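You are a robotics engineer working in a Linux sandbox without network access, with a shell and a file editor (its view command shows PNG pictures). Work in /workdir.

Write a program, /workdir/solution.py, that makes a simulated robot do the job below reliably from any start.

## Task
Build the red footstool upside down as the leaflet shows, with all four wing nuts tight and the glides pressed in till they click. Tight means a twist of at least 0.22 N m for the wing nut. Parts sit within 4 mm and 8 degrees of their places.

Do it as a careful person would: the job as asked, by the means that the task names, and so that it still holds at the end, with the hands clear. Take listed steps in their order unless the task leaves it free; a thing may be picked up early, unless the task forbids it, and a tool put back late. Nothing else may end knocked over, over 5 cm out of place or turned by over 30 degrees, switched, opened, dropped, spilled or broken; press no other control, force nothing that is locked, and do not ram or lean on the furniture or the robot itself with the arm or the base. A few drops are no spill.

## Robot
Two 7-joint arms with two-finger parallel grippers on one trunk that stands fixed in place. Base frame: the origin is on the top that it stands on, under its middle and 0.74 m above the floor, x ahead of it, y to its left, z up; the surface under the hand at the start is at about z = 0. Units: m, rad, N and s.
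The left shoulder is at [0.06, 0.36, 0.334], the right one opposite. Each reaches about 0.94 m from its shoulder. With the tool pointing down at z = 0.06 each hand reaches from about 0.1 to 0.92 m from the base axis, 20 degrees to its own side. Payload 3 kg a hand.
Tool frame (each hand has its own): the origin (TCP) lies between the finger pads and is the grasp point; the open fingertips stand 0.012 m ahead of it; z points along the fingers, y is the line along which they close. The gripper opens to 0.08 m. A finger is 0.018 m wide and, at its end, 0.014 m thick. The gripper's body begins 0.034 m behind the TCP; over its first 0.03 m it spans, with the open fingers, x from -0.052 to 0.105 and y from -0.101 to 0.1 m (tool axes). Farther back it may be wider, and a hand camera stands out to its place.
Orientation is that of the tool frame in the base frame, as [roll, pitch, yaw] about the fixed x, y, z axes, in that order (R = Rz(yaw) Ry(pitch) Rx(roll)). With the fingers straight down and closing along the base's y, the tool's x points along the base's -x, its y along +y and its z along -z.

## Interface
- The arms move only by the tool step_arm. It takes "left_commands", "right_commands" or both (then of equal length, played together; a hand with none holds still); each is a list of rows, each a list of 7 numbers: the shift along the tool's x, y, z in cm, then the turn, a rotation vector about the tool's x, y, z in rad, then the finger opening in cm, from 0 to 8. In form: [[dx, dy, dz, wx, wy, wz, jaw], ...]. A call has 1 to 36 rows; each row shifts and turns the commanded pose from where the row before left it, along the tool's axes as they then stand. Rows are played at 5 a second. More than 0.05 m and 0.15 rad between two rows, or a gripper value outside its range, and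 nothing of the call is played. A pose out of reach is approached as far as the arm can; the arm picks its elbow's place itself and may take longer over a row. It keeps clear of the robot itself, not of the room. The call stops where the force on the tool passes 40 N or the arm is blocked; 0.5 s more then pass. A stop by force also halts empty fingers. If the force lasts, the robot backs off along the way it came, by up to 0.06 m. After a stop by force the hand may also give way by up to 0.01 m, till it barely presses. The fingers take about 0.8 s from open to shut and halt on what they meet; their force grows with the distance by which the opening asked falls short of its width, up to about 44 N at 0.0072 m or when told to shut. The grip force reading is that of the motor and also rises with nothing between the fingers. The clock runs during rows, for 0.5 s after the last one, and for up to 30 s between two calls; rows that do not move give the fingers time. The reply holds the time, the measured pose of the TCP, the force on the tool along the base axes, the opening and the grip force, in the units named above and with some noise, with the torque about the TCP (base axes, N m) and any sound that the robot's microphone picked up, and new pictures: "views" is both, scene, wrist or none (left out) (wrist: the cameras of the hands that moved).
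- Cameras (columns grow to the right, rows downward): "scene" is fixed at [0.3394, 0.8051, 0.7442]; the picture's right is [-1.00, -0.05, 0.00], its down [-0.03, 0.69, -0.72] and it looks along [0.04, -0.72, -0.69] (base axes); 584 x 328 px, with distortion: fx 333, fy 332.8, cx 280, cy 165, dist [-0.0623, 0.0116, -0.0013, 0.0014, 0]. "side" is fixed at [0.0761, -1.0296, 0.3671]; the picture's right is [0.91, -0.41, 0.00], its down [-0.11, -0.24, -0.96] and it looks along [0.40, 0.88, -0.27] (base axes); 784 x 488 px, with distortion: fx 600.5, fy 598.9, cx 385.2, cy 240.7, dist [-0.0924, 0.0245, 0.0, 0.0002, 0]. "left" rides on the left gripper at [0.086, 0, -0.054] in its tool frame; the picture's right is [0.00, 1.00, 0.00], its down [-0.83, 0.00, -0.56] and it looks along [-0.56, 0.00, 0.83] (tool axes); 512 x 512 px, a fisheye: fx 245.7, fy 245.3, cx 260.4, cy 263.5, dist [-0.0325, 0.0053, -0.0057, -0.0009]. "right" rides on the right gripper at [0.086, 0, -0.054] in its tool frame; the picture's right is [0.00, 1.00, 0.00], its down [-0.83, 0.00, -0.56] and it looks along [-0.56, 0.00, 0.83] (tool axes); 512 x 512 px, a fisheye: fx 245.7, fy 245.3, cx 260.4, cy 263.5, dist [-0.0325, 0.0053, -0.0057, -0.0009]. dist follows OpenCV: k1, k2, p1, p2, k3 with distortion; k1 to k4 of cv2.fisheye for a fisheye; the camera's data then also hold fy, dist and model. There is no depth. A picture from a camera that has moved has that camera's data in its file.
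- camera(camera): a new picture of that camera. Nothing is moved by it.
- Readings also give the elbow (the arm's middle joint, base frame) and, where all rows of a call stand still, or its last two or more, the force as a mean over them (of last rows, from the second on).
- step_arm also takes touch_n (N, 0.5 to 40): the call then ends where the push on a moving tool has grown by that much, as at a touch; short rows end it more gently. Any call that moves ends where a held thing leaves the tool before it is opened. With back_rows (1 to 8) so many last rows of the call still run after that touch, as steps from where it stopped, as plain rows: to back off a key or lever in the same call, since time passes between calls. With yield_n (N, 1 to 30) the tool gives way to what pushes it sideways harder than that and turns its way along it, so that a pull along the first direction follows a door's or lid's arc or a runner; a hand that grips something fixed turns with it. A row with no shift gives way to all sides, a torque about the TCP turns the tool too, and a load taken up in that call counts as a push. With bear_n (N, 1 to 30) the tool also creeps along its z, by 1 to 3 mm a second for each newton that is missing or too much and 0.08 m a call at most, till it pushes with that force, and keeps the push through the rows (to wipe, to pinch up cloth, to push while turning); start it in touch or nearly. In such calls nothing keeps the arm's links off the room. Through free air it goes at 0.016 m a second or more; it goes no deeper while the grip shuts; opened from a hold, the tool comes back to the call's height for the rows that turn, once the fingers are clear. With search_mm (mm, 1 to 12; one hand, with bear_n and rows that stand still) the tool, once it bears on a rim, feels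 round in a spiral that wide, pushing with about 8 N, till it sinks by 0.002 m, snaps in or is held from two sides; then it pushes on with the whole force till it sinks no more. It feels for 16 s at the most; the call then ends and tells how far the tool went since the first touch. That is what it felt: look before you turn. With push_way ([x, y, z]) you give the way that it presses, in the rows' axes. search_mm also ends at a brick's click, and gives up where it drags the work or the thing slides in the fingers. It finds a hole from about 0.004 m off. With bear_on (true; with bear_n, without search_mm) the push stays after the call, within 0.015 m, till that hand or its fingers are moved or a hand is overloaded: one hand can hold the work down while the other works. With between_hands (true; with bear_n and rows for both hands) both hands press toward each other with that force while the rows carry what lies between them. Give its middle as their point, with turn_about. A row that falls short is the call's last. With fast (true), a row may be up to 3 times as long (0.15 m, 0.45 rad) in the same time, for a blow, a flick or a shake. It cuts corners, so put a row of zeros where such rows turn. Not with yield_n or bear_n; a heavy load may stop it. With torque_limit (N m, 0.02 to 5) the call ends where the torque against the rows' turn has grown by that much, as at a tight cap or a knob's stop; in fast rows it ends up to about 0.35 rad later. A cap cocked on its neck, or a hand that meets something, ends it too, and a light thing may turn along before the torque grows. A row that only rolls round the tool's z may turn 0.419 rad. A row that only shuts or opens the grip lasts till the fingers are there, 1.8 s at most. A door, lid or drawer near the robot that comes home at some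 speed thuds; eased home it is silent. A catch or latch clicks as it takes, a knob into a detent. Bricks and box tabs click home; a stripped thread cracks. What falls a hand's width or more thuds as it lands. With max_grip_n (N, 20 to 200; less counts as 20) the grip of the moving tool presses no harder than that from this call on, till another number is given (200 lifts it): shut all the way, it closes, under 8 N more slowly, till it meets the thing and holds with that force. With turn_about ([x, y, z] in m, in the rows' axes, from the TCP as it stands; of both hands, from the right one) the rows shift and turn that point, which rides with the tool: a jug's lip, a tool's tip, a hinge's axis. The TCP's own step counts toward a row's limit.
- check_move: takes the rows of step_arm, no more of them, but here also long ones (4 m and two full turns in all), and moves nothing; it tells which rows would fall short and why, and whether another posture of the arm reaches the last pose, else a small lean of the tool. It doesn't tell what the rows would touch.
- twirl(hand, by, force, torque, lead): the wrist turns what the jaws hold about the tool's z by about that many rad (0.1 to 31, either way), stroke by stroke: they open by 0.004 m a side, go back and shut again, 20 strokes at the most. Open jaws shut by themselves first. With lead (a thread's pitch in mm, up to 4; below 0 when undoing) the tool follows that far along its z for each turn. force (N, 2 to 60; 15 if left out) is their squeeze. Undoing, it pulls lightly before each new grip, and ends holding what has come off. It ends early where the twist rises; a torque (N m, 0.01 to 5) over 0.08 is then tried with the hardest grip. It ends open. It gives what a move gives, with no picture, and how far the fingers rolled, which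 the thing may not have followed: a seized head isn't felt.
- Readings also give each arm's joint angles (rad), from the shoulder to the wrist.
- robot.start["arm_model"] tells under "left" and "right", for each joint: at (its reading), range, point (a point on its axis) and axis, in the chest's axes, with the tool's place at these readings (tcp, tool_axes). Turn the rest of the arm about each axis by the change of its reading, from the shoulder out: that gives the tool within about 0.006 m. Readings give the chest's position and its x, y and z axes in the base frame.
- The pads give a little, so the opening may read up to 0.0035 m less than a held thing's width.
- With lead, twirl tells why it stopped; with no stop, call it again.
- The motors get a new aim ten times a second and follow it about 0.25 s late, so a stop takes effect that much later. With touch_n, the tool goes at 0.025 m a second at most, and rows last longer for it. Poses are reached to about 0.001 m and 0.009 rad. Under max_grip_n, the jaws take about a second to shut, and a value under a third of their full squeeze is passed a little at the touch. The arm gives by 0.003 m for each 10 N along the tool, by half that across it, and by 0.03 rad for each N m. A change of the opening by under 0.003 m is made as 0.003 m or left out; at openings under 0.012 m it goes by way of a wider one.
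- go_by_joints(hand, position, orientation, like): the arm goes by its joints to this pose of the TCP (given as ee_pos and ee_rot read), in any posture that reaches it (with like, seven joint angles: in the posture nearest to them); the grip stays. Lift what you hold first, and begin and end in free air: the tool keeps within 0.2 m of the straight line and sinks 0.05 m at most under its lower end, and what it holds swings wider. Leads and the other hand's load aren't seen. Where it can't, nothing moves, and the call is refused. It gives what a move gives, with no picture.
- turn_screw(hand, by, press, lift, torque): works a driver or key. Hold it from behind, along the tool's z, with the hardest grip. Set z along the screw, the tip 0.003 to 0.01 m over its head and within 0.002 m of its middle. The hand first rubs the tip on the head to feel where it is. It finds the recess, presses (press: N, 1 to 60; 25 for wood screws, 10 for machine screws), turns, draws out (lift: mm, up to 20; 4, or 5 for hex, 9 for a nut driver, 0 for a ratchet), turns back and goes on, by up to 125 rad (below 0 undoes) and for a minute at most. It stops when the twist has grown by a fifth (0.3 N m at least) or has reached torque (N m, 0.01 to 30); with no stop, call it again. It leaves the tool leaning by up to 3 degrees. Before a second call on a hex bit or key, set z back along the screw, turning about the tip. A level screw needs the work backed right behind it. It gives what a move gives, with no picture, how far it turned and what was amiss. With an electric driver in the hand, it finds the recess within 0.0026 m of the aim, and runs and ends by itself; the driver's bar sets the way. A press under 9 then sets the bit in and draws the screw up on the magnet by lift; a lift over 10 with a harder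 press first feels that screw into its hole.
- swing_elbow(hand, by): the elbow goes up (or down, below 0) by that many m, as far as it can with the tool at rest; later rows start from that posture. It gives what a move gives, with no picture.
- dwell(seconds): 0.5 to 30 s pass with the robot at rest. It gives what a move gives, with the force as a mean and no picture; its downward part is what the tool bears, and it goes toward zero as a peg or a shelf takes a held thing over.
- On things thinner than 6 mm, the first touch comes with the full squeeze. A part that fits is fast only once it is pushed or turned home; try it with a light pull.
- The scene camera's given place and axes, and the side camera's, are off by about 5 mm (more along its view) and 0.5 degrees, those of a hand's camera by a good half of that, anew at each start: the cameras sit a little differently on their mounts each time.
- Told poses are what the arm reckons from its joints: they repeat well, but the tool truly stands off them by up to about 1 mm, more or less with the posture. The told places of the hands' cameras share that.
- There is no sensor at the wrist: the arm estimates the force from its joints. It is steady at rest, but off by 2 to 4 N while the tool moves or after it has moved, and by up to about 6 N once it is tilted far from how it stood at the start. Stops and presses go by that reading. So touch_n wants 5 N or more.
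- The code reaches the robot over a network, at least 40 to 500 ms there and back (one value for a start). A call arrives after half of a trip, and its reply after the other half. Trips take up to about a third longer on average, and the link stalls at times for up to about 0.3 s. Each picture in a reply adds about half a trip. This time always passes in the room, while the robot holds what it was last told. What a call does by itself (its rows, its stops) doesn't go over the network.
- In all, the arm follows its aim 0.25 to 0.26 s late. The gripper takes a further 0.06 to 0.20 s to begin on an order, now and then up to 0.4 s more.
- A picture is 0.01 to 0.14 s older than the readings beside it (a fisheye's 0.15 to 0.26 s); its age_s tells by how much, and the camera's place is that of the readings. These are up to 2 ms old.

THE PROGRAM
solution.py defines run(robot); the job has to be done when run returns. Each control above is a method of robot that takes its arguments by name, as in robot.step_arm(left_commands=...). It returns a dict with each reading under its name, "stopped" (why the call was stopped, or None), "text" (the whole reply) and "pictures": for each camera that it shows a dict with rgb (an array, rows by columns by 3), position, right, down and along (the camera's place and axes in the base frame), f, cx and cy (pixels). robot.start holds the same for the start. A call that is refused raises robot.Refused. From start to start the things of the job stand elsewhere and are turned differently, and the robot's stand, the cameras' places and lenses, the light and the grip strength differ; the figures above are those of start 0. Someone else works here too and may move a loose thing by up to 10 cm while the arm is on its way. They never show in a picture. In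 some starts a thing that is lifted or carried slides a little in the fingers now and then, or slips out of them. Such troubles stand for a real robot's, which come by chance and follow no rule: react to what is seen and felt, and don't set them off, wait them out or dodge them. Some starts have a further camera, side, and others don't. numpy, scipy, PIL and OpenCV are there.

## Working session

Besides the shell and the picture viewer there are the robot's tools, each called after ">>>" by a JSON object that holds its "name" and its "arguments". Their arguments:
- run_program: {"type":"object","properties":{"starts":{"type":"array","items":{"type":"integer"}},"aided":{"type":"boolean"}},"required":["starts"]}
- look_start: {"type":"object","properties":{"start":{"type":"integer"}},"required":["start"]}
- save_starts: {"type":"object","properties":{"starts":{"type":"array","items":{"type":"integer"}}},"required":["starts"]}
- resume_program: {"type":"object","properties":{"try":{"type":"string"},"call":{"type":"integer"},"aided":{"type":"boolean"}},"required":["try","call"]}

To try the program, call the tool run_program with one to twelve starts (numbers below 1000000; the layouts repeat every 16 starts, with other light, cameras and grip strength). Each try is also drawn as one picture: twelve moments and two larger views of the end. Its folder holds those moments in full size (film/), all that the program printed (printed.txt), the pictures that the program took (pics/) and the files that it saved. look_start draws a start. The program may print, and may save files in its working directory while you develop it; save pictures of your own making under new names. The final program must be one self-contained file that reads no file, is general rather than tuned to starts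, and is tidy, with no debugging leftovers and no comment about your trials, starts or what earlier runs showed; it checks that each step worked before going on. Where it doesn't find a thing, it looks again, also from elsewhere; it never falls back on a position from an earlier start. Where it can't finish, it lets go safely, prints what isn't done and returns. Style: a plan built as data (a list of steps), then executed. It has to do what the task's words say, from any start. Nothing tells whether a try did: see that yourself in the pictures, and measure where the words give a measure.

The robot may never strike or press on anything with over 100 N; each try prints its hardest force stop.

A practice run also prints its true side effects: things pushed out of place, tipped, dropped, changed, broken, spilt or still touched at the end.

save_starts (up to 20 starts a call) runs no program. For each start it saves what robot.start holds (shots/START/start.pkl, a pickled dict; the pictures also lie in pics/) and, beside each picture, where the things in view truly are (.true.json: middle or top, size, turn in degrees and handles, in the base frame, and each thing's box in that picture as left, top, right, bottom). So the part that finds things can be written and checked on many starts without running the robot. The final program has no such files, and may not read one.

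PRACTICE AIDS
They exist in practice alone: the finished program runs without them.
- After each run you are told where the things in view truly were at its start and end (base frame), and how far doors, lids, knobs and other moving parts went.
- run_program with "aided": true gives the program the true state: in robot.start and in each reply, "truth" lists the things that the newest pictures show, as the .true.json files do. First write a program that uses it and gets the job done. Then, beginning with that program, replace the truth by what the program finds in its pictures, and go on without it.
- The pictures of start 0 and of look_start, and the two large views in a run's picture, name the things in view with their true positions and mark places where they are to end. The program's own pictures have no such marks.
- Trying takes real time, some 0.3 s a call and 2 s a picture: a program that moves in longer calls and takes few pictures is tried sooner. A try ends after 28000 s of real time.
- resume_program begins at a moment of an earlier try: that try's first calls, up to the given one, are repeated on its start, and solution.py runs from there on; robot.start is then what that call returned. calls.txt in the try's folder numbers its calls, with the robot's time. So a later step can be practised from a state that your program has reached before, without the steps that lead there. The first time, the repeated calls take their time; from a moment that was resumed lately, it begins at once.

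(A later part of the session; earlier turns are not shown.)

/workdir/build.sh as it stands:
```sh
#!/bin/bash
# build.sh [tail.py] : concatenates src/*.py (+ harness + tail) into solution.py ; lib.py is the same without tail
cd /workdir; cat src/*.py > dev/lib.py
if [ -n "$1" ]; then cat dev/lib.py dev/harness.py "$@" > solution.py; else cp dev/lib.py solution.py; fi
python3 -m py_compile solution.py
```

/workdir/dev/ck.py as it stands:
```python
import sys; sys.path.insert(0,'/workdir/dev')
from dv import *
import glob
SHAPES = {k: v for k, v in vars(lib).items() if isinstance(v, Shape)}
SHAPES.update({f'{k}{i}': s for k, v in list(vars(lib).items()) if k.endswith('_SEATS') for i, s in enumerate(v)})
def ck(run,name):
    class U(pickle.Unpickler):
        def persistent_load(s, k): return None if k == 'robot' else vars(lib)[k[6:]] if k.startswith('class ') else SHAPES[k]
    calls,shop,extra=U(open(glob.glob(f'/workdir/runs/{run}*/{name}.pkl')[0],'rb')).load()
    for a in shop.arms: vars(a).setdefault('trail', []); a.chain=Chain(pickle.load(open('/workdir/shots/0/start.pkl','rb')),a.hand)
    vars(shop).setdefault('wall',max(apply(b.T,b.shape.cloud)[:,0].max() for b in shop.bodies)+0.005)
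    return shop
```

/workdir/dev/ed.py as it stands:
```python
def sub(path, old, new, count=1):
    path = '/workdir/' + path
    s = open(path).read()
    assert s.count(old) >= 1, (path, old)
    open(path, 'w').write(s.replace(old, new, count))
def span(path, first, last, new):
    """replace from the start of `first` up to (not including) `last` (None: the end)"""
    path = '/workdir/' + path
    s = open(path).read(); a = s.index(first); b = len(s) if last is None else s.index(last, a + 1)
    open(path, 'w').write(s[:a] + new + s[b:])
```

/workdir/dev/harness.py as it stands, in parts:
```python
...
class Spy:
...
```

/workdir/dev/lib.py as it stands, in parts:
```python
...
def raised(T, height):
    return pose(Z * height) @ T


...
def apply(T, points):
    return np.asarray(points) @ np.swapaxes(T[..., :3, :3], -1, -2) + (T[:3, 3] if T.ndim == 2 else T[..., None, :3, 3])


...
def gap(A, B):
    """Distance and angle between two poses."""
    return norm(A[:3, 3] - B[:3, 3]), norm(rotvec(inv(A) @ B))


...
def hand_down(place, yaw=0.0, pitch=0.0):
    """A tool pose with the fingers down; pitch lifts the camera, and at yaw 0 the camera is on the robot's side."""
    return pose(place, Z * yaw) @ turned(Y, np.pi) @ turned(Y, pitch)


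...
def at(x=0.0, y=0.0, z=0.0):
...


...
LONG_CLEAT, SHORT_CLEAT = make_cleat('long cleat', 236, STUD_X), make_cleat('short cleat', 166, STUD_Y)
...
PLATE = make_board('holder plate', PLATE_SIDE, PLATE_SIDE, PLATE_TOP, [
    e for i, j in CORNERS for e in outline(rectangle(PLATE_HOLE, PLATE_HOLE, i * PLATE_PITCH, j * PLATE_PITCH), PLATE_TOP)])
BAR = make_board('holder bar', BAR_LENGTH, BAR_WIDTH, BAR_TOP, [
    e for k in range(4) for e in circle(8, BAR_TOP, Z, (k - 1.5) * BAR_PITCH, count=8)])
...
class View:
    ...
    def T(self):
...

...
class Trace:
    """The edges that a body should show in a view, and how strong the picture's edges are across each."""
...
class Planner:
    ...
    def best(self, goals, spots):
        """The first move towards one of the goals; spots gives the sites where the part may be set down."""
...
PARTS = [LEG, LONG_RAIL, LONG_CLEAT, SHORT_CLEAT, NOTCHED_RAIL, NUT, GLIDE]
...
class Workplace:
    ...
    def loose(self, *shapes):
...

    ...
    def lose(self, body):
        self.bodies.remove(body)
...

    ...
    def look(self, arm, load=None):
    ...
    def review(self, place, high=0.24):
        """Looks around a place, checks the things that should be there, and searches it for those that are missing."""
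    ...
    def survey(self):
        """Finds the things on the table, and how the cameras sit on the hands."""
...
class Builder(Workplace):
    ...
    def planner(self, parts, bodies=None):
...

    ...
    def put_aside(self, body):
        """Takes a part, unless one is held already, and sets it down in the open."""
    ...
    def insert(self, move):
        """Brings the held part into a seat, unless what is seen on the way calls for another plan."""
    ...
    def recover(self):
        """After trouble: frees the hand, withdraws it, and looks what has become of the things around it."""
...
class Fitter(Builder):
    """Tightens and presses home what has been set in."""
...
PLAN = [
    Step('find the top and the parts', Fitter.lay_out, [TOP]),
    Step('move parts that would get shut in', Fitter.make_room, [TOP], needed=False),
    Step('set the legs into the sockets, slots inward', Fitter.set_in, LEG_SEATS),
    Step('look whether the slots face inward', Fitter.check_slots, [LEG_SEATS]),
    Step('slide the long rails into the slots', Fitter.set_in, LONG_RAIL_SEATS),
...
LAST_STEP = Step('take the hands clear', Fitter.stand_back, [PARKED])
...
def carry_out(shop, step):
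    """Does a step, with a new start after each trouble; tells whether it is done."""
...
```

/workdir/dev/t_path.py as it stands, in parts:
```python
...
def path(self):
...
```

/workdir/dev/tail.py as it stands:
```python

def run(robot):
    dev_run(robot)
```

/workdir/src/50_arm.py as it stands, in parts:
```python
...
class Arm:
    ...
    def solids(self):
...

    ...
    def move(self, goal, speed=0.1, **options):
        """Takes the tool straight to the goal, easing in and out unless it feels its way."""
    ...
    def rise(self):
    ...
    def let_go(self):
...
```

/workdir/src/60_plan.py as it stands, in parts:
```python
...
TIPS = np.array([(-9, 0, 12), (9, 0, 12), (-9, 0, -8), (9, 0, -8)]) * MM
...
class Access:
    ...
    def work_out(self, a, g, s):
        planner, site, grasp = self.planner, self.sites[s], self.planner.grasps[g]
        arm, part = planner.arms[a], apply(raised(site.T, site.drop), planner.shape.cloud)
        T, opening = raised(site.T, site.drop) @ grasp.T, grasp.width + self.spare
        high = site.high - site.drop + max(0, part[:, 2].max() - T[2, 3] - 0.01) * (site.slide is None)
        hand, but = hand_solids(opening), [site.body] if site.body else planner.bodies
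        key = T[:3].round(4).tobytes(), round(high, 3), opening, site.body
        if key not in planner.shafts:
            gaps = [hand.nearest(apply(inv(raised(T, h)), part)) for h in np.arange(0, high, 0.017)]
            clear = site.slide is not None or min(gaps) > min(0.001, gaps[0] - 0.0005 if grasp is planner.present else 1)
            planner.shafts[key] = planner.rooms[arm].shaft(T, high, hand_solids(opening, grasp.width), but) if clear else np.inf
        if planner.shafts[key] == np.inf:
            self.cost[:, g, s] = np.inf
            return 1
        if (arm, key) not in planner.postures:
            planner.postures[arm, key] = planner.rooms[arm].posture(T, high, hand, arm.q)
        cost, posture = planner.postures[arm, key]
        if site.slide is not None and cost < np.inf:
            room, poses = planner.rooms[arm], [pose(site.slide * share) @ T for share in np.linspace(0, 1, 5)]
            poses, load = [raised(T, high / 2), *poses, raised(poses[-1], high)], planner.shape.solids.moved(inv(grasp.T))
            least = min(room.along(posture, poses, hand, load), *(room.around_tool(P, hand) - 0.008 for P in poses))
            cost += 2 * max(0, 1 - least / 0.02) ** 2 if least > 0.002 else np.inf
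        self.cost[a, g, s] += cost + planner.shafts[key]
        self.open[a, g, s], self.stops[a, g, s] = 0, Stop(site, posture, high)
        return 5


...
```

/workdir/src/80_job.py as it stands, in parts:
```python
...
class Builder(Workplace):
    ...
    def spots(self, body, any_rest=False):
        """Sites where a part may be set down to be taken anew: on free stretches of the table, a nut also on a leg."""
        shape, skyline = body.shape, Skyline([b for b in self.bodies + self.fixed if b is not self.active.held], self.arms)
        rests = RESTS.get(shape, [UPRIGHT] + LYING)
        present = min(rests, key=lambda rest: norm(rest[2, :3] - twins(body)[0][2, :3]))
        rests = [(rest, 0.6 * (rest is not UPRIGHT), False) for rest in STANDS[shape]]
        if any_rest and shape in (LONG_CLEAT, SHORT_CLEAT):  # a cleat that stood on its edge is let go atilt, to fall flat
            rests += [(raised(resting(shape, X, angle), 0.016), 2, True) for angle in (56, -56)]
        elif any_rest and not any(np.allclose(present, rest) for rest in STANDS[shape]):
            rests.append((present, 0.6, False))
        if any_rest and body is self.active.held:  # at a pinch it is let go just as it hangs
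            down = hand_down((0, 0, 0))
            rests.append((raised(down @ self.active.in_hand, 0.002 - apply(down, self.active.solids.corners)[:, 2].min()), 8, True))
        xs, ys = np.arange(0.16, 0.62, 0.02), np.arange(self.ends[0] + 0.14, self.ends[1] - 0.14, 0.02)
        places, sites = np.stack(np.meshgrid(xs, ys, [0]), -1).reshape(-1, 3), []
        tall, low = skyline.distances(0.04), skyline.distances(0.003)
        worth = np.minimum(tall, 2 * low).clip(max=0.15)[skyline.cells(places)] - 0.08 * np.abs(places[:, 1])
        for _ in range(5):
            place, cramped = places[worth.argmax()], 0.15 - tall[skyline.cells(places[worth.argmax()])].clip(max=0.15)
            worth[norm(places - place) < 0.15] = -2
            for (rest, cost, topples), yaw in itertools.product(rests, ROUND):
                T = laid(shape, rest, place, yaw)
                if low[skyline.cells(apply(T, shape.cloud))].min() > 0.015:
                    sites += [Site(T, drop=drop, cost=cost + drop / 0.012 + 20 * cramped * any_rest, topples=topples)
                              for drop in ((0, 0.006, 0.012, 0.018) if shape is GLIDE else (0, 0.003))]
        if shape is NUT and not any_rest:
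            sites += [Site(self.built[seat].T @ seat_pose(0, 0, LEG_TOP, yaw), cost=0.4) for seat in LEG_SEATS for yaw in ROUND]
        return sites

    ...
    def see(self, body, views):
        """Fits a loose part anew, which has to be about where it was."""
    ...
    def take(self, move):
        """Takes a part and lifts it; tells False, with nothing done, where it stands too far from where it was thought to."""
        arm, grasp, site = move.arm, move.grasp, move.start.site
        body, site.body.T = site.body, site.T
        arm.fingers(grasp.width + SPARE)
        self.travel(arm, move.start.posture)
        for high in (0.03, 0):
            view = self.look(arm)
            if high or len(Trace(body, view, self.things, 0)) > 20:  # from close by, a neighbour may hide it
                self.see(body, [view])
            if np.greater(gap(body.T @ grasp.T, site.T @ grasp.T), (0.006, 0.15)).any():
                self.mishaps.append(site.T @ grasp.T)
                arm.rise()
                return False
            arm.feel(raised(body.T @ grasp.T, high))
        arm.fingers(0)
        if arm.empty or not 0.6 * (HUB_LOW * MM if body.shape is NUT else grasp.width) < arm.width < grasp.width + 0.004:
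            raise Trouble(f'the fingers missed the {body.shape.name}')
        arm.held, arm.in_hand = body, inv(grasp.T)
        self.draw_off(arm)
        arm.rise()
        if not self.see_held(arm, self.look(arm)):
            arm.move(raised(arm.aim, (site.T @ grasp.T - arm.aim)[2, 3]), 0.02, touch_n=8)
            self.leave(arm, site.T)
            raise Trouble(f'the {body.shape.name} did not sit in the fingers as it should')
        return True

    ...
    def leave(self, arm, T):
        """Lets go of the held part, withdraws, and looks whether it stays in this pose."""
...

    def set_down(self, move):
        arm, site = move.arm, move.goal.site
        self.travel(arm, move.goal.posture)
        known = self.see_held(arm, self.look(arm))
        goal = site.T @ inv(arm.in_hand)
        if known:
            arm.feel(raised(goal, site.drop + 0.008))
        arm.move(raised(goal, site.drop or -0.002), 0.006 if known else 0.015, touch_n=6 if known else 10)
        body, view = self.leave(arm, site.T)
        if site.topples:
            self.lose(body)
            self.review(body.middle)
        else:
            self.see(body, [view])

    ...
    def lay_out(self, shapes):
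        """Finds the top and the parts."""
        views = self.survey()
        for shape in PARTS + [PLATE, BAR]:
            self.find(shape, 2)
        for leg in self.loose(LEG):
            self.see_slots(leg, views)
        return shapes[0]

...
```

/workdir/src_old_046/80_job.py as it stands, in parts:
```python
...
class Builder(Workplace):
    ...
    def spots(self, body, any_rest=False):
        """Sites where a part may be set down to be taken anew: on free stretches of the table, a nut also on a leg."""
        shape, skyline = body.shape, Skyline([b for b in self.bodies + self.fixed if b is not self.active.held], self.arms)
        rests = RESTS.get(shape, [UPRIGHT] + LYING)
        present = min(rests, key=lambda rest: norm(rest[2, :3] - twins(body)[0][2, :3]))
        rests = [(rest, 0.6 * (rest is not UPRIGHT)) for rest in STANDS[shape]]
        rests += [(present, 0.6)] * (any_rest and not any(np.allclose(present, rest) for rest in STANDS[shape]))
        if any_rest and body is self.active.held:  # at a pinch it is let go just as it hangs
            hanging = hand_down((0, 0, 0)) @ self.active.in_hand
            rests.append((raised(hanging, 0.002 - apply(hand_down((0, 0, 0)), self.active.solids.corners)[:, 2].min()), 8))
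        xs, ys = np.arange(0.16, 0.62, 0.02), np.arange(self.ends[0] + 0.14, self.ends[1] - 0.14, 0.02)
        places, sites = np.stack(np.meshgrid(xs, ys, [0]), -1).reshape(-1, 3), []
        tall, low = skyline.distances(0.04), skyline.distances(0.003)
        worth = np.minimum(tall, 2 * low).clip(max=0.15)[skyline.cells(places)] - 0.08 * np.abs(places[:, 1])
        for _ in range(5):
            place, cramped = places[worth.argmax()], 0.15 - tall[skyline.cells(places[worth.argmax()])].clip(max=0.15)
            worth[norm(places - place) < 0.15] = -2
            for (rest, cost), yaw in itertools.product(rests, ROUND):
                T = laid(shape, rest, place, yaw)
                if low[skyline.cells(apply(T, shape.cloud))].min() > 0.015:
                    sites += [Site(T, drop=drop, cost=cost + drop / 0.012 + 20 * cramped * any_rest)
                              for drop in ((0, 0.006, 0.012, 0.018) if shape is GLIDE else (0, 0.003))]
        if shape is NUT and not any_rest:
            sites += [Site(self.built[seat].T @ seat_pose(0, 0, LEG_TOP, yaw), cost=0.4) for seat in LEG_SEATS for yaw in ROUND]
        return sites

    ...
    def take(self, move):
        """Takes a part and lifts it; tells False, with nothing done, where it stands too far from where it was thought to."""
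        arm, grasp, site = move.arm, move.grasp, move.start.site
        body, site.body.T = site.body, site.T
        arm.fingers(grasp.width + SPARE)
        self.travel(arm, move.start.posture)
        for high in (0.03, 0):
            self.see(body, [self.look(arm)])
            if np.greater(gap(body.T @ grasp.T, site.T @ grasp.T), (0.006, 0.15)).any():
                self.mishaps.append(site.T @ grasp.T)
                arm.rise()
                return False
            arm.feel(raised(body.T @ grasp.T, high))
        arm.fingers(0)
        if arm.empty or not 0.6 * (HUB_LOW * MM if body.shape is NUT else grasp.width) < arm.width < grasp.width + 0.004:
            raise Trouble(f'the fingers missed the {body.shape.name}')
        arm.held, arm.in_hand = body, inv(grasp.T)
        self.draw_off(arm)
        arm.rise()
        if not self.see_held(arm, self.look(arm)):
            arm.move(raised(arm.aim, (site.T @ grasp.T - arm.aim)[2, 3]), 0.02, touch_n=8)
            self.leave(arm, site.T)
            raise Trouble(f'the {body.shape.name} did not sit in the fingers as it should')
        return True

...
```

```bash
cd /workdir/dev; cat > /tmp/t2.py <<'E'
import sys; sys.path.insert(0,'/workdir/dev')
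from ck import *
import time
shop=ck('046_start172','failed')
vars(shop).setdefault('decoys',[])
b=shop.loose(SHORT_CLEAT)[0]
print(b.T.round(3))
t=time.time()
spots=shop.spots(b,any_rest=True); print(len(spots))
m=shop.planner([b]).best(spots,list)
print(time.time()-t, m and (m.cost,m.arm.hand,m.grasp.T.round(3),m.goal.site.T.round(3),m.goal.site.drop,m.goal.site.topples,(m.goal.site.T@m.grasp.T).round(3)))
E
OMP_NUM_THREADS=1 python3 /tmp/t2.py; grep -n "LET_GO\b" ../src/*.py | head -5; grep -n "def hand_solids" -A22 ../src/*.py | cut -c1-170; grep -n "def let_go" -A8 ../src/50_arm.py;  grep -n "def rise" -A14 ../src/50_arm.py
```

```text
[[ 0.001  0.     1.     0.414]
 [-1.    -0.     0.001 -0.361]
 [ 0.    -1.     0.     0.012]
 [ 0.     0.     0.     1.   ]]
308
21.09815239906311 None
../src/50_arm.py:5:SPARE, LET_GO = 0.016, 0.008  # how much wider than a part the fingers are when they take it and when they leave it
../src/50_arm.py:110:        self.fingers(self.width + LET_GO + 0.001)
../src/60_plan.py:217:        last = Access(self, goals, LET_GO)
../src/60_plan.py:221:            down, up = Access(self, sites, LET_GO), Access(self, [Site(site.T) for site in sites], SPARE)
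../src/20_shapes.py:224:def hand_solids(opening, shut=None):
../src/20_shapes.py-225-    """The gripper with its camera, in the tool frame; with shut, also what the fingers sweep as they close that far."""
../src/20_shapes.py-226-    inner, outer = (opening if shut is None else shut) / MM / 2, opening / MM / 2
../src/20_shapes.py-227-    camera = at(91, 0, -63) @ turned(Y, -34 * DEG)
../src/20_shapes.py-228-    pieces = [box(47, 206, (-108, -34)), box(64, 120, (-108, -62)), box((-53, -20), 30, (-78, -41)),
../src/20_shapes.py-229-              box(28, 28, 25, camera), box(60, 12, 10, at(55, 0, -82) @ turned(Y, -22 * DEG)), rod(90, (-160, -104))]
../src/20_shapes.py-230-    for s in (-1, 1):
../src/20_shapes.py-231-        pieces += [box(18, (s * inner, s * (outer + 14.5)), (-2, 12)),
../src/20_shapes.py-232-                   box(20, (s * inner, s * (outer + 20)), (-15, -2)),
../src/20_shapes.py-233-                   box(22, (s * inner, s * (outer + 27)), (-36, -15))]
../src/20_shapes.py-234-    return Solids(pieces)
108:    def let_go(self):
109-        self.held = None
110-        self.fingers(self.width + LET_GO + 0.001)
111-
112-    def swing(self, q, room):
113-        """Goes by the joints to a posture, or by rows where the robot won't; tells whether the arm is in that posture."""
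114-        way = np.linspace(self.q, q, int(np.abs(q - self.q).max() / 0.05) + 2)
115-        *poses, T = self.chain.frames(way[1:])[:, 7]
116-        self.trail.append(self.q)
99:    def rise(self):
100-        if self.ceiling > self.aim[2, 3] + 0.002:
101-            self.reach(raised(self.aim, self.ceiling - self.aim[2, 3]), 0.08)
102-
103-    def fingers(self, opening, force=200):
104-        if opening != self.opening:
105-            self.opening = min(float(opening), 0.08)
106-            self.play([self.aim], max_grip_n=force)
107-
108-    def let_go(self):
109-        self.held = None
110-        self.fingers(self.width + LET_GO + 0.001)
111-
112-    def swing(self, q, room):
113-        """Goes by the joints to a posture, or by rows where the robot won't; tells whether the arm is in that posture."""
```

```bash
cd /workdir; cat > /tmp/e.py <<'E'
from ed import *
sub('src/60_plan.py', '''            clear = site.slide is not None or min(gaps) > min(0.001, gaps[0] - 0.0005 if grasp is planner.present else 1)
''', '''            least = min(0.001, gaps[0] - 0.0005 if grasp is planner.present else 1)
            clear = site.slide is not None or site.topples or min(gaps) > least
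''')
E
cd dev; PYTHONPATH=.:$PYTHONPATH python3 /tmp/e.py; cd ..; ./build.sh dev/tail.py; cd dev; OMP_NUM_THREADS=1 python3 /tmp/t2.py; grep -n "def shaft" -A14 ../src/30_room.py; grep -n "def around_tool" -A12 ../src/30_room.py
```

```text
[[ 0.001  0.     1.     0.414]
 [-1.    -0.     0.001 -0.361]
 [ 0.    -1.     0.     0.012]
 [ 0.     0.     0.     1.   ]]
308
0.8308820724487305 (np.float64(4.944523309795987), 'right', array([[-1.   ,  0.   ,  0.   , -0.   ],
       [ 0.   ,  0.   ,  1.   , -0.006],
       [-0.   ,  1.   , -0.   ,  0.006],
       [ 0.   ,  0.   ,  0.   ,  1.   ]]), array([[-1.   , -0.   , -0.   ,  0.52 ],
       [ 0.   , -0.559, -0.829, -0.235],
       [ 0.   , -0.829,  0.559,  0.026],
       [ 0.   ,  0.   ,  0.   ,  1.   ]]), 0, True, array([[ 1.   , -0.   , -0.   ,  0.52 ],
       [-0.   , -0.829, -0.559, -0.237],
       [-0.   ,  0.559, -0.829,  0.034],
       [ 0.   ,  0.   ,  0.   ,  1.   ]]))
83:    def shaft(self, T, high, solids, but=()):
84-        """What the tightness of the tool's way straight down by high to T costs; at T itself it may all but touch."""
85-        least = FAR * (self.around_tool(T, solids, but, 0.008) > 0.0003)
86-        for height in np.linspace(0.006, high, int(high / 0.02) + 2):
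87-            if least > 0.002:
88-                least = min(least, self.around_tool(raised(T, height), solids, but, 0.008))
89-        return 1.5 * max(0, 1 - least / 0.012) ** 2 if least > 0.002 else np.inf
90-
91-    def along(self, q, poses, hand, load=None):
92-        """The arm's least clearance as it follows these tool poses from a posture; 0 where it can't follow them."""
93-        way, miss = self.chain.follow(q, poses)
94-        return self.around_arm(way, hand, load).min() if miss < 0.001 and self.chain.slack(way).min() > 0.04 else 0
95-
96-    def posture(self, T, high, hand, near):
97-        """The cost of the best posture from which the tool goes straight down by high to T, and that posture."""
55:    def around_tool(self, T, solids, but=(), table=0.0):
56-        """The clearance of solids that ride on the tool from all things but some, and from the table, eased by table."""
57-        corners = apply(T, solids.corners)
58-        low, high = corners.min(0), corners.max(0)
59-        least = min(FAR, low[2] + table, self.wall - high[0], low[0] - BEHIND)
60-        near = np.flatnonzero(((self.lows < high + FAR) & (self.highs > low - FAR)).all(1))
61-        near = [self.clouds[k] for k in near if self.bodies[k] not in but]
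62-        return min(least, solids.nearest(apply(inv(T), np.concatenate(near)))) if near else least
63-
64-    def around_arm(self, postures, hand, load=None):
65-        """The clearance of the links from things, and of the links, the hand and its load from the robot itself."""
66-        frames = self.chain.frames(postures)
67-        balls, tools = self.chain.balls(frames), inv(frames[:, 7])
```

```bash
cd /workdir; sed -n 179,201p runs/046_start172/log.txt | cut -c1-150; cat dev/tail1.py; grep -n "def dev_run" -A45 dev/tail.py | cut -c1-160; ls runs | tail -3; sed -n 95,104p runs/046_start172/calls.txt | cut -c1-100
```

```text
-- aside short cleat: r9.5 x-69 z16 p65 w24 held SPOT tilt65 to [ 595. -280.   78.] (0.1s)
#83 t207.8 r go_by_j  p [573.2 -32.6 264.5] F [ 0.1 -0.2  0.7] M [ 0.15 -0.16  0.03] w23.2 g31.9  
#84 t211.7 r go_by_j  p [ 580.4 -281.9  213.5] F [ 0.1 -1.3 -0.8] M [ 0.03 -0.09  0.05] w23.2 g32.0  
#85 t212.7 r step_ar right=2 views=wrist p [ 580.4 -281.7  213.3] F [ 0.3 -1.9 -1.2] M [ 0.09 -0.07  0.06] w23.2 g31.4  
  held short cleat score 0.71 at [ 594.11 -280.7   142.88] yaw 3.4 tilt 65.3 moved [-0.15  0.24  0.43] [-0.19  0.07  0.8 ]
#86 t215.8 r step_ar right=12 touch=10.000044355235284 p [ 581.  -281.3  155.5] F [-1.  -0.1  0.1] M [-0.04 -0.16  0.24] w23.2 g31.9  
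#87 t218.2 r step_ar right=9 touch=6 p [ 580.7 -281.   146.6] F [-2.3 -0.1  2.5] M [-0.05 -0.21  0.11] w23.2 g31.8  
#88 t219.2 r step_ar right=1 p [ 580.6 -281.1  145.5] F [-1.3 -0.6  0.9] M [ 0.01 -0.13  0.15] w32.5 g0.0  
#89 t220.7 r step_ar right=5 p [ 580.2 -281.7  213.3] F [-0.5 -2.   1. ] M [ 0.19 -0.22  0.11] w32.5 g0.1  
#90 t221.7 r step_ar right=2 views=wrist p [ 580.4 -281.7  213.1] F [-0.5 -2.   1. ] M [ 0.19 -0.22  0.11] w32.5 g0.1  
  refit short cleat score 0.12 at [ 596.22 -296.02   79.12] yaw -12.9 tilt 65.2 moved [ -1.21 -15.99   1.5 ] [ 1.35 -0.1  -7.26]
!! TROUBLE the short cleat is not where it was < rake put_aside carry set_down see
-- review [ 580.4 -281.7  213.1]
#91 t223.8 r go_by_j  p [ 611.7 -281.5  240.1] F [ 0.4 -0.3 -0.3] M [ 0.06 -0.37  0.1 ] w32.5 g0.1  
#92 t224.7 r step_ar right=2 views=wrist p [ 611.8 -282.2  239.8] F [ 0.5 -0.1 -0.2] M [ 0.   -0.33  0.1 ] w32.5 g0.0  
#93 t226.8 r go_by_j  p [ 649.4 -402.   320. ] F [-0.6 -0.6 -0.2] M [-0.19 -0.05  0.1 ] w32.5 g0.1  
#94 t227.8 r step_ar right=2 views=wrist p [ 649.4 -401.7  320. ] F [-0.5 -0.7 -0.2] M [-0.18 -0.04  0.09] w32.5 g0.0  
#95 t229.8 r go_by_j  p [ 580.  -313.4  239.6] F [-0.3 -1.6 -0.3] M [ 0.3  -0.27  0.04] w32.5 g0.0  
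#96 t230.7 r step_ar right=2 views=wrist p [ 580.3 -313.7  240. ] F [ 0.  -1.4 -0.7] M [ 0.3  -0.21  0.02] w32.5 g0.0  
  refit leg score 0.75 at [ 599.93 -400.61    0.08] yaw -0.7 tilt 0.0 moved [-0.42  0.08  0.02] [-0.01  0.   -0.61]
  refit long rail score 0.73 at [ 455.4  -307.37    0.12] yaw 55.5 tilt 0.0 moved [-0.46  0.43 -0.01] [ 0.01  0.   -0.17]
  found short cleat score 0.66 at [ 550.36 -319.61   12.02] yaw -177.0 tilt 90.0 moved [0. 0. 0.] [0. 0. 0.]
  hints []

def run(robot):
    dev_run(robot, stop=1)
046_start154
046_start158
046_start172
95 229.8 s go_by_joints
96 230.7 s step_arm
97 239.9 s step_arm
98 242.7 s go_by_joints
99 244.6 s go_by_joints
100 247.3 s go_by_joints
101 249.8 s go_by_joints
102 250.8 s step_arm
103 252.8 s step_arm
104 253.8 s step_arm
```

```bash
cd /workdir; grep -n "dev_run" -B1 -A42 dev/tail.py | sed -n 1,75p | cut -c1-160; cat build.sh
```

```text
2-def run(robot):
3:    dev_run(robot)
#!/bin/bash
# build.sh [tail.py] : concatenates src/*.py (+ harness + tail) into solution.py ; lib.py is the same without tail
cd /workdir; cat src/*.py > dev/lib.py
if [ -n "$1" ]; then cat dev/lib.py dev/harness.py "$@" > solution.py; else cp dev/lib.py solution.py; fi
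python3 -m py_compile solution.py
```

```bash
cd /workdir; grep -n "def dev_run" -A50 dev/harness.py | cut -c1-160
```

```text
105:def dev_run(robot, resume=None, stop=None):
106-    """resume: checkpoint path; stop: index of the last plan step"""
107-    try:
108-        shop, (first, left) = restore(robot, resume) if resume else (Fitter(Spy(robot)), (0, None))
109-        for k, step in list(enumerate(PLAN + [LAST_STEP]))[first:None if stop is None else stop + 1]:
110-            def action(shop, left, k=k, step=step):
111-                done = getattr(Fitter, step.action.__name__ if step.action.__name__ != '<lambda>' else step.action.name)(shop, left)
112-                rest = [i for i, t in enumerate(step.targets) if any(t is l for l in left) and t is not done]
113-                save(shop, f's{k}_{len(step.targets) - len(rest)}', (k, rest) if rest else (k + 1, None)); return done
114-            targets = [step.targets[i] for i in left] if k == first and left else step.targets
115-            if not carry_out(shop, Step(step.words, action, targets)) and step.needed:
116-                print('FAILED', step.words); save(shop, 'failed', (k, None)); carry_out(shop, LAST_STEP); return
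117-        print('DONE', Spy.peak())
118-    except Abort: print('ABORTED in', step.words); save(shop, 'failed', (k, None))
119-    except Exception:
120-        SAY(traceback.format_exc()); print('CRASH', traceback.format_exc()[-600:])
121-def _see_held(old, self, arm, view, *a, **k):
122-    before = arm.held.T; r = old(self, arm, view, *a, **k); s = strayed(arm.held, before)
123-    if norm(s[:3]) > 0.002 or norm(s[3:]) > 0.035: SAY('  SLID', s[:3] @ arm.T[:3, :3] / MM, s[3:] @ arm.T[:3, :3] / DEG, f'score {arm.held.score:.2f}')
124-    if not r: SAY('  UNSURE held', f'{arm.held.score:.2f}')
125-    return r
126-wrap_method(Builder, 'see_held', _see_held)
127-def _wiggle(old, self, arm, goal, seat, stage):
128-    ok = old(self, arm, goal, seat, stage)
129-    SAY(f'  wiggle {stage / MM:.1f} {ok} ends', apply(inv(self.target(seat)) @ twins(arm.held)[0], np.outer((-1, 1), X * seat.shape.cloud[:, 0].max())).rave
130-wrap_method(Builder, 'wiggle_in', _wiggle)
131-def _stroke(old, self, seat, before):
132-    w = yaw_of(self.built[seat].T); r = old(self, seat, before)
133-    SAY(f'-- stroke from {before:.2f} to {r:.2f}, wings advanced {wrap(w - yaw_of(self.built[seat].T) - 1, np.pi) / DEG + 57.3:.0f}'); return r
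134-wrap_method(Fitter, 'stroke', _stroke)
135-def _twist(arm, T, count, old=Fitter.twist):
136-    r = old(arm, T, count); SAY('  twist', count, f'[{r:.2f} {norm(arm.force[:2]) / 100:.2f}] w{arm.width / MM:.1f}'); return r
137-Fitter.twist = staticmethod(_twist)
138-def _see_top(old, self, views):
139-    before = self.top.T; r = old(self, views); s = strayed(self.top, before)
140-    SAY(f'  top {r} at', self.top.T[:3, 3] / MM, 'moved', s[:3] / MM, f'{s[5] / DEG:.1f}'); return r
141-wrap_method(Workplace, 'see_top', _see_top)
```

```bash
cd /workdir; cat > dev/tail_edge.py <<'E'

def run(robot):
    shop = Fitter(Spy(robot))
    carry_out(shop, PLAN[0])
    for k in range(4):
        cleats = shop.loose(SHORT_CLEAT)
        print('cleat', [b.T[2].round(3) for b in cleats])
        if not cleats or abs(cleats[0].T[2, 2]) > 0.9:
            break
        try:
            shop.put_aside(cleats[0])
        except Trouble as t:
            print('trouble', t)
            shop.recover()
    carry_out(shop, LAST_STEP)
E
./build.sh dev/tail_edge.py
```

```text
(no output)
```

>>> {"name": "resume_program", "arguments": {"try": "046_start172", "call": 96}}

```text
start 172: the program ran to its end; ended at 476 s after 114 calls; force stops 0; side effects: none; picture: runs/047_start172/film.png
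truly, at the start (base frame, m): padded footstool top middle [0.309, 0.074, 0.069], turned -85.0 degrees; turned leg middle [0.489, 0.183, 0.089], turned -38.0 degrees; turned leg middle [0.139, 0.116, 0.089], turned -174.0 degrees; turned leg middle [0.438, 0.163, 0.02], turned -4.0 degrees; turned leg middle [0.571, 0.365, 0.089], turned 8.0 degrees; long rail middle [0.359, -0.298, 0.024], turned -91.0 degrees; long rail middle [0.456, -0.307, 0.024], turned 56.0 degrees; notched rail middle [0.405, -0.124, 0.024], turned 169.0 degrees; notched rail middle [0.308, -0.238, 0.024], turned -90.0 degrees; long cleat middle [0.255, -0.223, 0.006], turned -90.0 degrees; short cleat middle [0.01, -0.22, 0.006], turned -42.0 degrees; wing nut middle [0.477, 0.483, 0.01], turned 60.0 degrees; wing nut middle [0.341, 0.527, 0.01], turned -155.0 degrees; wing nut middle [0.397, 0.494, 0.01], turned -107.0 degrees; wing nut middle [0.18, 0.387, 0.01], turned -114.0 degrees; floor glide middle [0.251, 0.584, 0.011], turned -63.0 degrees
truly, at the end (base frame, m): padded footstool top middle [0.309, 0.074, 0.069], turned -85.0 degrees; turned leg middle [0.6, -0.4, 0.089], turned 0.0 degrees; turned leg middle [0.139, 0.116, 0.089], turned -174.0 degrees; turned leg middle [0.438, 0.163, 0.02], turned -4.0 degrees; turned leg middle [0.571, 0.365, 0.089], turned 8.0 degrees; long rail middle [0.359, -0.298, 0.024], turned -91.0 degrees; long rail middle [0.456, -0.307, 0.024], turned 56.0 degrees; notched rail middle [0.405, -0.124, 0.024], turned 169.0 degrees; notched rail middle [0.308, -0.238, 0.024], turned -90.0 degrees; long cleat middle [0.255, -0.223, 0.006], turned -90.0 degrees; short cleat middle [0.18, -0.191, 0.006], turned 60.0 degrees; wing nut middle [0.477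, 0.483, 0.01], turned 60.0 degrees; wing nut middle [0.341, 0.527, 0.01], turned -155.0 degrees; wing nut middle [0.397, 0.494, 0.01], turned -107.0 degrees; wing nut middle [0.18, 0.387, 0.01], turned -114.0 degrees; floor glide middle [0.251, 0.584, 0.011], turned -63.0 degrees
cleat [array([-0.  , -1.  , -0.  ,  0.01])]
cleat [array([ 0.  , -1.  ,  0.  ,  0.01])]
cleat [array([-0.  ,  1.  , -0.  ,  0.01])]
cleat [array([ 0., -0.,  1.,  0.])]
```

```bash
cd /workdir; grep -nE "aside|found short|held short|w2[01]\." runs/047_start172/log.txt | cut -c1-150 | head -60
```

```text
58:  found short cleat score 0.58 at [ 551.49 -332.06   12.02] yaw 2.9 tilt 90.0 moved [0. 0. 0.] [0. 0. 0.]
84:-- aside short cleat: r6.5 x-1 z6 p-53 w12 from [ 551. -332.   12.] SPOT tilt56 to [ 596. -218.   26.] (0.8s)
98:  held short cleat score 0.79 at [ 551.16 -330.65   77.62] yaw 3.2 tilt 90.1 moved [-0.25 -0.01 -0.37] [-0.02  0.71  0.19]
102:  held short cleat score 0.80 at [ 595.29 -217.89   91.7 ] yaw -120.0 tilt 56.3 moved [ 0.88 -0.06 -0.14] [-0.03 -0.16 -0.29]
105:#51 t356.0 r step_ar right=1 p [ 598.2 -216.8   32.1] F [-0.6 -0.2  1.2] M [-0.1  -0.36  0.07] w20.5 g0.0  
106:#52 t357.6 r step_ar right=5 p [ 598.3 -216.9   99.4] F [ 2.1 -1.2 -1.3] M [ 0.2  -0.19 -0.15] w20.5 g0.1  
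107:#53 t358.5 r step_ar right=2 views=wrist p [ 598.3 -216.7   99.3] F [ 2.1 -1.2 -1.3] M [ 0.21 -0.19 -0.15] w20.5 g0.2  
109:#54 t361.4 r go_by_j  p [ 584.6 -192.2  239.9] F [ 0.7 -0.3  0.4] M [ 0.13 -0.24  0.12] w20.5 g0.1  
110:#55 t362.3 r step_ar right=2 views=wrist p [ 584.7 -192.2  239.6] F [ 0.8 -0.3  0.4] M [ 0.12 -0.24  0.11] w20.5 g0.0  
111:#56 t364.5 r go_by_j  p [ 461.  -220.1  319.7] F [-0.7 -0.2 -0.4] M [ 0.13 -0.3   0.21] w20.5 g0.0  
112:#57 t365.4 r step_ar right=2 views=wrist p [ 461.3 -220.1  319.6] F [-0.7 -0.2 -0.4] M [ 0.14 -0.31  0.21] w20.5 g0.1  
113:#58 t367.9 r go_by_j  p [ 584.2 -247.1  239.9] F [ 0.6 -3.3  0.5] M [ 0.25 -0.05  0.19] w20.5 g0.1  
114:#59 t368.9 r step_ar right=2 views=wrist p [ 584.2 -247.1  240.1] F [ 0.8 -3.5  0.5] M [ 0.29 -0.03  0.2 ] w20.5 g0.0  
117:  found short cleat score 0.62 at [ 612.59 -226.83   12.  ] yaw 60.3 tilt 90.0 moved [0. 0. 0.] [0. 0. 0.]
119:-- aside short cleat: l5.5 x1 z6 p10 w12 from [ 602. -221.   12.] SPOT tilt56 to [556. 542.  26.] (0.4s)
121:#61 t376.1 r go_by_j  p [468.1 -74.3 774.8] F [-1.9 -1.4  0.9] M [-0.12 -0.21  0.06] w20.5 g0.1  
122:#62 t378.6 r go_by_j  p [  63.  -355.2 1064. ] F [-2.6 -1.3  1.7] M [-0.15 -0.27 -0.13] w20.5 g0.0  
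134:  held short cleat score 0.85 at [ 603.52 -219.7    78.18] yaw 60.2 tilt 90.0 moved [-0.32 -0.31 -0.15] [-0.19  0.18 -0.02]
140:  held short cleat score 0.84 at [556.73 542.64  91.88] yaw 59.8 tilt 56.5 moved [-0.08 -0.17  0.04] [-0.11 -0.19 -0.02]
143:#79 t410.3 l step_ar left_=1 p [557.8 542.4  31.9] F [ 0.8 -0.5 -0.3] M [-0.13  0.05 -0.06] w20.5 g0.1  
144:#80 t411.9 l step_ar left_=5 p [557.7 542.2 100.1] F [ 0.9 -1.1 -1.4] M [-0.14  0.02 -0.16] w20.5 g0.1  
145:#81 t412.9 l step_ar left_=2 views=wrist p [557.9 542.2 100.1] F [ 1.  -1.  -1.3] M [-0.14  0.04 -0.16] w20.5 g0.0  
147:#82 t415.7 l go_by_j  p [544.  566.7 240.3] F [ 0.2 -0.3 -2.6] M [ 0.03 -0.01 -0.09] w20.5 g0.1  
148:#83 t416.7 l step_ar left_=2 views=wrist p [544.1 566.7 240.1] F [ 0.2 -0.3 -2.6] M [ 0.02 -0.01 -0.1 ] w20.5 g0.0  
149:#84 t418.8 l go_by_j  p [421.8 539.4 320.4] F [ 1.   0.7 -1.5] M [-0.18  0.15 -0.01] w20.5 g0.0  
150:#85 t419.8 l step_ar left_=2 views=wrist p [422.  539.5 320.3] F [ 1.   0.6 -1.4] M [-0.17  0.14  0.  ] w20.5 g0.1  
151:#86 t422.5 l go_by_j  p [532.5 524.3 240.1] F [-0.3 -0.7 -0.6] M [-0.02  0.01 -0.01] w20.5 g0.1  
152:#87 t423.5 l step_ar left_=2 views=wrist p [532.6 524.3 240.2] F [-0.8 -0.6 -1.2] M [ 0.01 -0.08 -0.04] w20.5 g0.1  
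156:  found short cleat score 0.66 at [563.03 538.05  12.  ] yaw 60.5 tilt 90.0 moved [0. 0. 0.] [0. 0. 0.]
158:-- aside short cleat: l5.6 x-0 z6 p-0 w12 from [573. 532.  12.] SPOT tilt56 to [ 156. -178.   26.] (0.1s)
170:  held short cleat score 0.75 at [573.01 533.24  77.37] yaw 60.5 tilt 90.0 moved [-0.25 -0.41 -0.08] [-0.25  0.   -0.  ]
176:  held short cleat score 0.32 at [ 155.93 -177.32   90.44] yaw -120.6 tilt 56.1 moved [0.11 0.65 0.04] [0.39 0.54 1.07]
179:#104 t456.4 l step_ar left_=1 p [ 157.2 -177.5   32.6] F [ 0.8 -1.1  1.3] M [ 0.06  0.03 -0.06] w20.1 g0.1  
180:#105 t457.9 l step_ar left_=5 p [ 156.5 -177.7   99.3] F [ 0.2 -0.4 -0.7] M [ 0.05  0.05 -0.08] w20.1 g0.1  
181:#106 t458.9 l step_ar left_=2 views=wrist p [ 156.6 -177.7   99.1] F [ 0.1 -0.4 -0.7] M [ 0.04  0.06 -0.08] w20.1 g0.1  
183:#107 t462.4 l go_by_j  p [ 144.8 -152.4  239.5] F [ 0.3 -0.2 -2.3] M [-0.05  0.01 -0.15] w20.1 g0.0  
184:#108 t463.4 l step_ar left_=2 views=wrist p [ 144.8 -152.4  239.4] F [ 0.2 -0.2 -2.2] M [-0.04  0.01 -0.15] w20.1 g0.0  
185:#109 t465.2 l go_by_j  p [160.5 -41.6 319.6] F [ 0.6 -0.5 -1.1] M [-0.1  -0.04 -0.13] w20.1 g0.1  
186:#110 t466.2 l step_ar left_=2 views=wrist p [160.5 -41.6 319.6] F [ 0.6 -0.6 -1.2] M [-0.11 -0.03 -0.15] w20.1 g0.1  
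187:#111 t468.3 l go_by_j  p [ 187.3 -163.7  239.8] F [-0.5  0.2 -1.7] M [-0.14 -0.17 -0.13] w20.1 g0.0  
188:#112 t469.3 l step_ar left_=2 views=wrist p [ 187.3 -163.7  240. ] F [-1.1  0.2 -1.5] M [-0.16 -0.18 -0.11] w20.1 g0.0  
191:  found short cleat score 0.81 at [ 180.67 -191.46    0.01] yaw 60.4 tilt 0.0 moved [0. 0. 0.] [0. 0. 0.]
193:#113 t473.4 l go_by_j  p [216.1 122.1 952.6] F [ 0.9 -1.1 -1.2] M [-0.17 -0.11 -0.02] w20.1 g0.1  
194:#114 t475.6 l go_by_j  p [  62.1  355.9 1064.3] F [ 1.7 -1.5 -2.8] M [-0.39 -0.29 -0.13] w20.1 g0.0  
```

```bash
cd /workdir; sed -i 's/raised(resting(shape, X, angle), 0.016), 2, True/raised(resting(shape, X, angle), 0.03), 2, True/' src/80_job.py; ./build.sh dev/tail_edge.py
```

```text
(no output)
```

>>> {"name": "resume_program", "arguments": {"try": "046_start172", "call": 96}}

```text
start 172: the program ran to its end; ended at 461 s after 112 calls; force stops 0; side effects: none; picture: runs/048_start172/film.png
truly, at the start (base frame, m): padded footstool top middle [0.309, 0.074, 0.069], turned -85.0 degrees; turned leg middle [0.489, 0.183, 0.089], turned -38.0 degrees; turned leg middle [0.139, 0.116, 0.089], turned -174.0 degrees; turned leg middle [0.438, 0.163, 0.02], turned -4.0 degrees; turned leg middle [0.571, 0.365, 0.089], turned 8.0 degrees; long rail middle [0.359, -0.298, 0.024], turned -91.0 degrees; long rail middle [0.456, -0.307, 0.024], turned 56.0 degrees; notched rail middle [0.405, -0.124, 0.024], turned 169.0 degrees; notched rail middle [0.308, -0.238, 0.024], turned -90.0 degrees; long cleat middle [0.255, -0.223, 0.006], turned -90.0 degrees; short cleat middle [0.01, -0.22, 0.006], turned -42.0 degrees; wing nut middle [0.477, 0.483, 0.01], turned 60.0 degrees; wing nut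 middle [0.341, 0.527, 0.01], turned -155.0 degrees; wing nut middle [0.397, 0.494, 0.01], turned -107.0 degrees; wing nut middle [0.18, 0.387, 0.01], turned -114.0 degrees; floor glide middle [0.251, 0.584, 0.011], turned -63.0 degrees
truly, at the end (base frame, m): padded footstool top middle [0.309, 0.074, 0.069], turned -85.0 degrees; turned leg middle [0.6, -0.4, 0.089], turned 0.0 degrees; turned leg middle [0.139, 0.116, 0.089], turned -174.0 degrees; turned leg middle [0.438, 0.163, 0.02], turned -4.0 degrees; turned leg middle [0.571, 0.365, 0.089], turned 8.0 degrees; long rail middle [0.359, -0.298, 0.024], turned -91.0 degrees; long rail middle [0.456, -0.307, 0.024], turned 56.0 degrees; notched rail middle [0.405, -0.124, 0.024], turned 169.0 degrees; notched rail middle [0.308, -0.238, 0.024], turned -90.0 degrees; long cleat middle [0.255, -0.223, 0.006], turned -90.0 degrees; short cleat middle [0.173, -0.188, 0.006], turned 60.0 degrees; wing nut middle [0.477, 0.483, 0.01], turned 60.0 degrees; wing nut middle [0.341, 0.527, 0.01], turned -155.0 degrees; wing nut middle [0.397, 0.494, 0.01], turned -107.0 degrees; wing nut middle [0.18, 0.387, 0.01], turned -114.0 degrees; floor glide middle [0.251, 0.584, 0.011], turned -63.0 degrees
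cleat [array([ 0.  , -1.  , -0.  ,  0.01])]
cleat [array([-0.  ,  1.  , -0.  ,  0.01])]
cleat [array([-0.  , -1.  ,  0.  ,  0.01])]
cleat [array([ 0., -0.,  1.,  0.])]
```

```bash
cd /workdir; grep -nE "aside|found short|held short" runs/048_start172/log.txt | cut -c1-150 | head -60; python3 -c "import mujoco; print(mujoco.__version__)"
```

```text
58:  found short cleat score 0.59 at [ 551.41 -332.02   12.02] yaw 2.8 tilt 90.0 moved [0. 0. 0.] [0. 0. 0.]
84:-- aside short cleat: r6.5 x-1 z6 p-53 w12 from [ 552. -331.   12.] SPOT tilt56 to [ 596. -218.   40.] (0.8s)
97:  held short cleat score 0.77 at [ 550.56 -331.85   76.38] yaw 3.3 tilt 90.0 moved [-0.02  0.11 -0.5 ] [0.05 0.96 0.23]
101:  held short cleat score 0.82 at [ 595.34 -217.8   105.58] yaw -120.6 tilt 56.1 moved [ 0.74  0.   -0.21] [ 0.01  0.01 -0.24]
116:  found short cleat score 0.63 at [ 600.91 -221.49   12.  ] yaw 59.9 tilt 90.0 moved [0. 0. 0.] [0. 0. 0.]
118:-- aside short cleat: l5.5 x1 z6 p10 w12 from [ 601. -221.   12.] SPOT tilt56 to [556. 542.  40.] (0.2s)
133:  held short cleat score 0.82 at [ 602.07 -220.28   77.35] yaw 60.0 tilt 90.3 moved [-0.16 -0.47 -0.15] [-0.28  0.4  -0.17]
139:  held short cleat score 0.82 at [556.03 542.83 105.06] yaw 59.6 tilt 56.3 moved [-0.31 -0.12 -0.13] [-0.07  0.04  0.11]
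155:  found short cleat score 0.65 at [571.89 531.82  12.  ] yaw 60.3 tilt 90.0 moved [0. 0. 0.] [0. 0. 0.]
157:-- aside short cleat: l5.5 x-0 z6 p-0 w12 from [572. 532.  12.] SPOT tilt56 to [ 156. -178.   40.] (0.1s)
169:  held short cleat score 0.67 at [572.64 532.42  76.15] yaw 60.9 tilt 89.8 moved [-0.25 -0.32 -0.27] [-0.19  0.68 -0.25]
174:  held short cleat score 0.43 at [ 156.19 -177.98  104.8 ] yaw -120.2 tilt 56.3 moved [0.29 0.71 0.28] [0.43 0.18 0.96]
189:  found short cleat score 0.80 at [ 173.26 -188.41    0.02] yaw 59.7 tilt 0.0 moved [0. 0. 0.] [0. 0. 0.]
3.10.0
```

```bash
cd /workdir; cp src_old_046/60_plan.py src_old_046/80_job.py src/; sed -n 60,106p src/50_arm.py; cat > /tmp/e.py <<'E'
from ed import *
J='src/80_job.py'
sub(J, '''            hanging = hand_down((0, 0, 0)) @ self.active.in_hand
            rests.append((raised(hanging, 0.002 - apply(hand_down((0, 0, 0)), self.active.solids.corners)[:, 2].min()), 8))
''', '''            down = hand_down((0, 0, 0))
            rests.append((raised(down @ self.active.in_hand, 0.002 - apply(down, self.active.solids.corners)[:, 2].min()), 8))
''')
sub(J, '''    def set_down(self, move):
''', '''    def tip_over(self, arm):
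        """Lets go of a cleat that stands on its edge, from which no hand can lay it flat, and tips it with a fingertip."""
        body = arm.held
        arm.let_go()
        self.lose(body)
        arm.move(raised(arm.aim, 0.019 - apply(arm.aim, TIPS)[:, 2].min()))
        arm.move(arm.aim @ at(y=28), 0.02, touch_n=10)
        arm.rise()
        self.review(body.middle)

    def set_down(self, move):
''')
sub(J, '''        body, view = self.leave(arm, site.T)
        self.see(body, [view])
''', '''        if arm.held.shape in (LONG_CLEAT, SHORT_CLEAT) and abs(site.T[2, 1]) > 0.9:
            return self.tip_over(arm)
        body, view = self.leave(arm, site.T)
        self.see(body, [view])
''')
sub(J, '''            self.see(body, [self.look(arm)])
            if np.greater(gap(body.T @ grasp.T''', '''            view = self.look(arm)
            if high or len(Trace(body, view, self.things, 0)) > 20:  # from close by, a neighbour may hide it
                self.see(body, [view])
            if np.greater(gap(body.T @ grasp.T''')
sub(J, '''        views = self.survey()
        for shape in PARTS:''', '''        views = self.survey()
        for shape in PARTS + [PLATE, BAR]:''')
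E
cd dev; PYTHONPATH=.:$PYTHONPATH python3 /tmp/e.py; cd ..; ./build.sh dev/tail_edge.py
```

```text
        poses = [between(A, B, share) for A, B in zip([self.aim] + poses, poses)
                 for share in np.linspace(0, 1, int(max(np.divide(gap(A, B), (0.045, 0.14)))) + 2)[1:]]
        for k in range(0, len(poses), 36):
            line = [self.aim] + poses[k:k + 36]
            rows = [[*(step[:3, 3] * 100).tolist(), *rotvec(step).tolist(), self.opening * 100]
                    for step in inv(np.array(line[:-1])) @ line[1:]]
            wanted = {'views': options.get('views', 'none') if k + 36 >= len(poses) else 'none'}
            reply = self.note(self.robot.step_arm(**{self.hand + '_commands': rows, **options, **wanted}))
            self.aim = line[-1]
            if reply['stopped']:
                self.aim = min((between(A, B, s) for A, B in zip(line, line[1:]) for s in np.linspace(0, 1, 11)),
                               key=lambda T: np.dot(gap(T, self.T), (1, 0.05)))
                break
        if np.greater(gap(self.aim, self.T), (0.003, 0.03)).any():
            self.aim = self.T
        self.check_hold()
        return reply

    def move(self, goal, speed=0.1, **options):
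        """Takes the tool straight to the goal, easing in and out unless it feels its way."""
        far, angle = gap(self.aim, goal)
        count = int(np.ceil(max(far / speed * 5, angle / 0.085, 1)))
        shares = np.arange(1, count + 1) / count
        shares = shares if 'touch_n' in options else (shares + shares ** 2 * (3 - 2 * shares)) / 2
        return self.play([between(self.aim, goal, s) for s in shares], **options)

    def reach(self, goal, speed=0.1, **options):
        """A move through free air, which has to arrive."""
        reply = self.move(goal, speed, **options)
        if not reply['stopped'] and np.greater(gap(self.T, goal), (0.0012, 0.01)).any():
            self.aim = self.T
            reply = self.move(goal, speed, **options)
        if reply['stopped'] or np.greater(gap(self.T, goal), (0.004, 0.03)).any():
            raise Trouble(f"the {self.hand} hand {'met something' if reply['stopped'] else 'fell short'}")

    def feel(self, goal):
        """A move close to things, which has to arrive without a touch; a tilted hand reckons the force less well."""
        self.reach(goal, 0.025, touch_n=17 + 7 * float(goal[2, 2]))

    def rise(self):
        if self.ceiling > self.aim[2, 3] + 0.002:
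            self.reach(raised(self.aim, self.ceiling - self.aim[2, 3]), 0.08)

    def fingers(self, opening, force=200):
        if opening != self.opening:
            self.opening = min(float(opening), 0.08)
            self.play([self.aim], max_grip_n=force)
```

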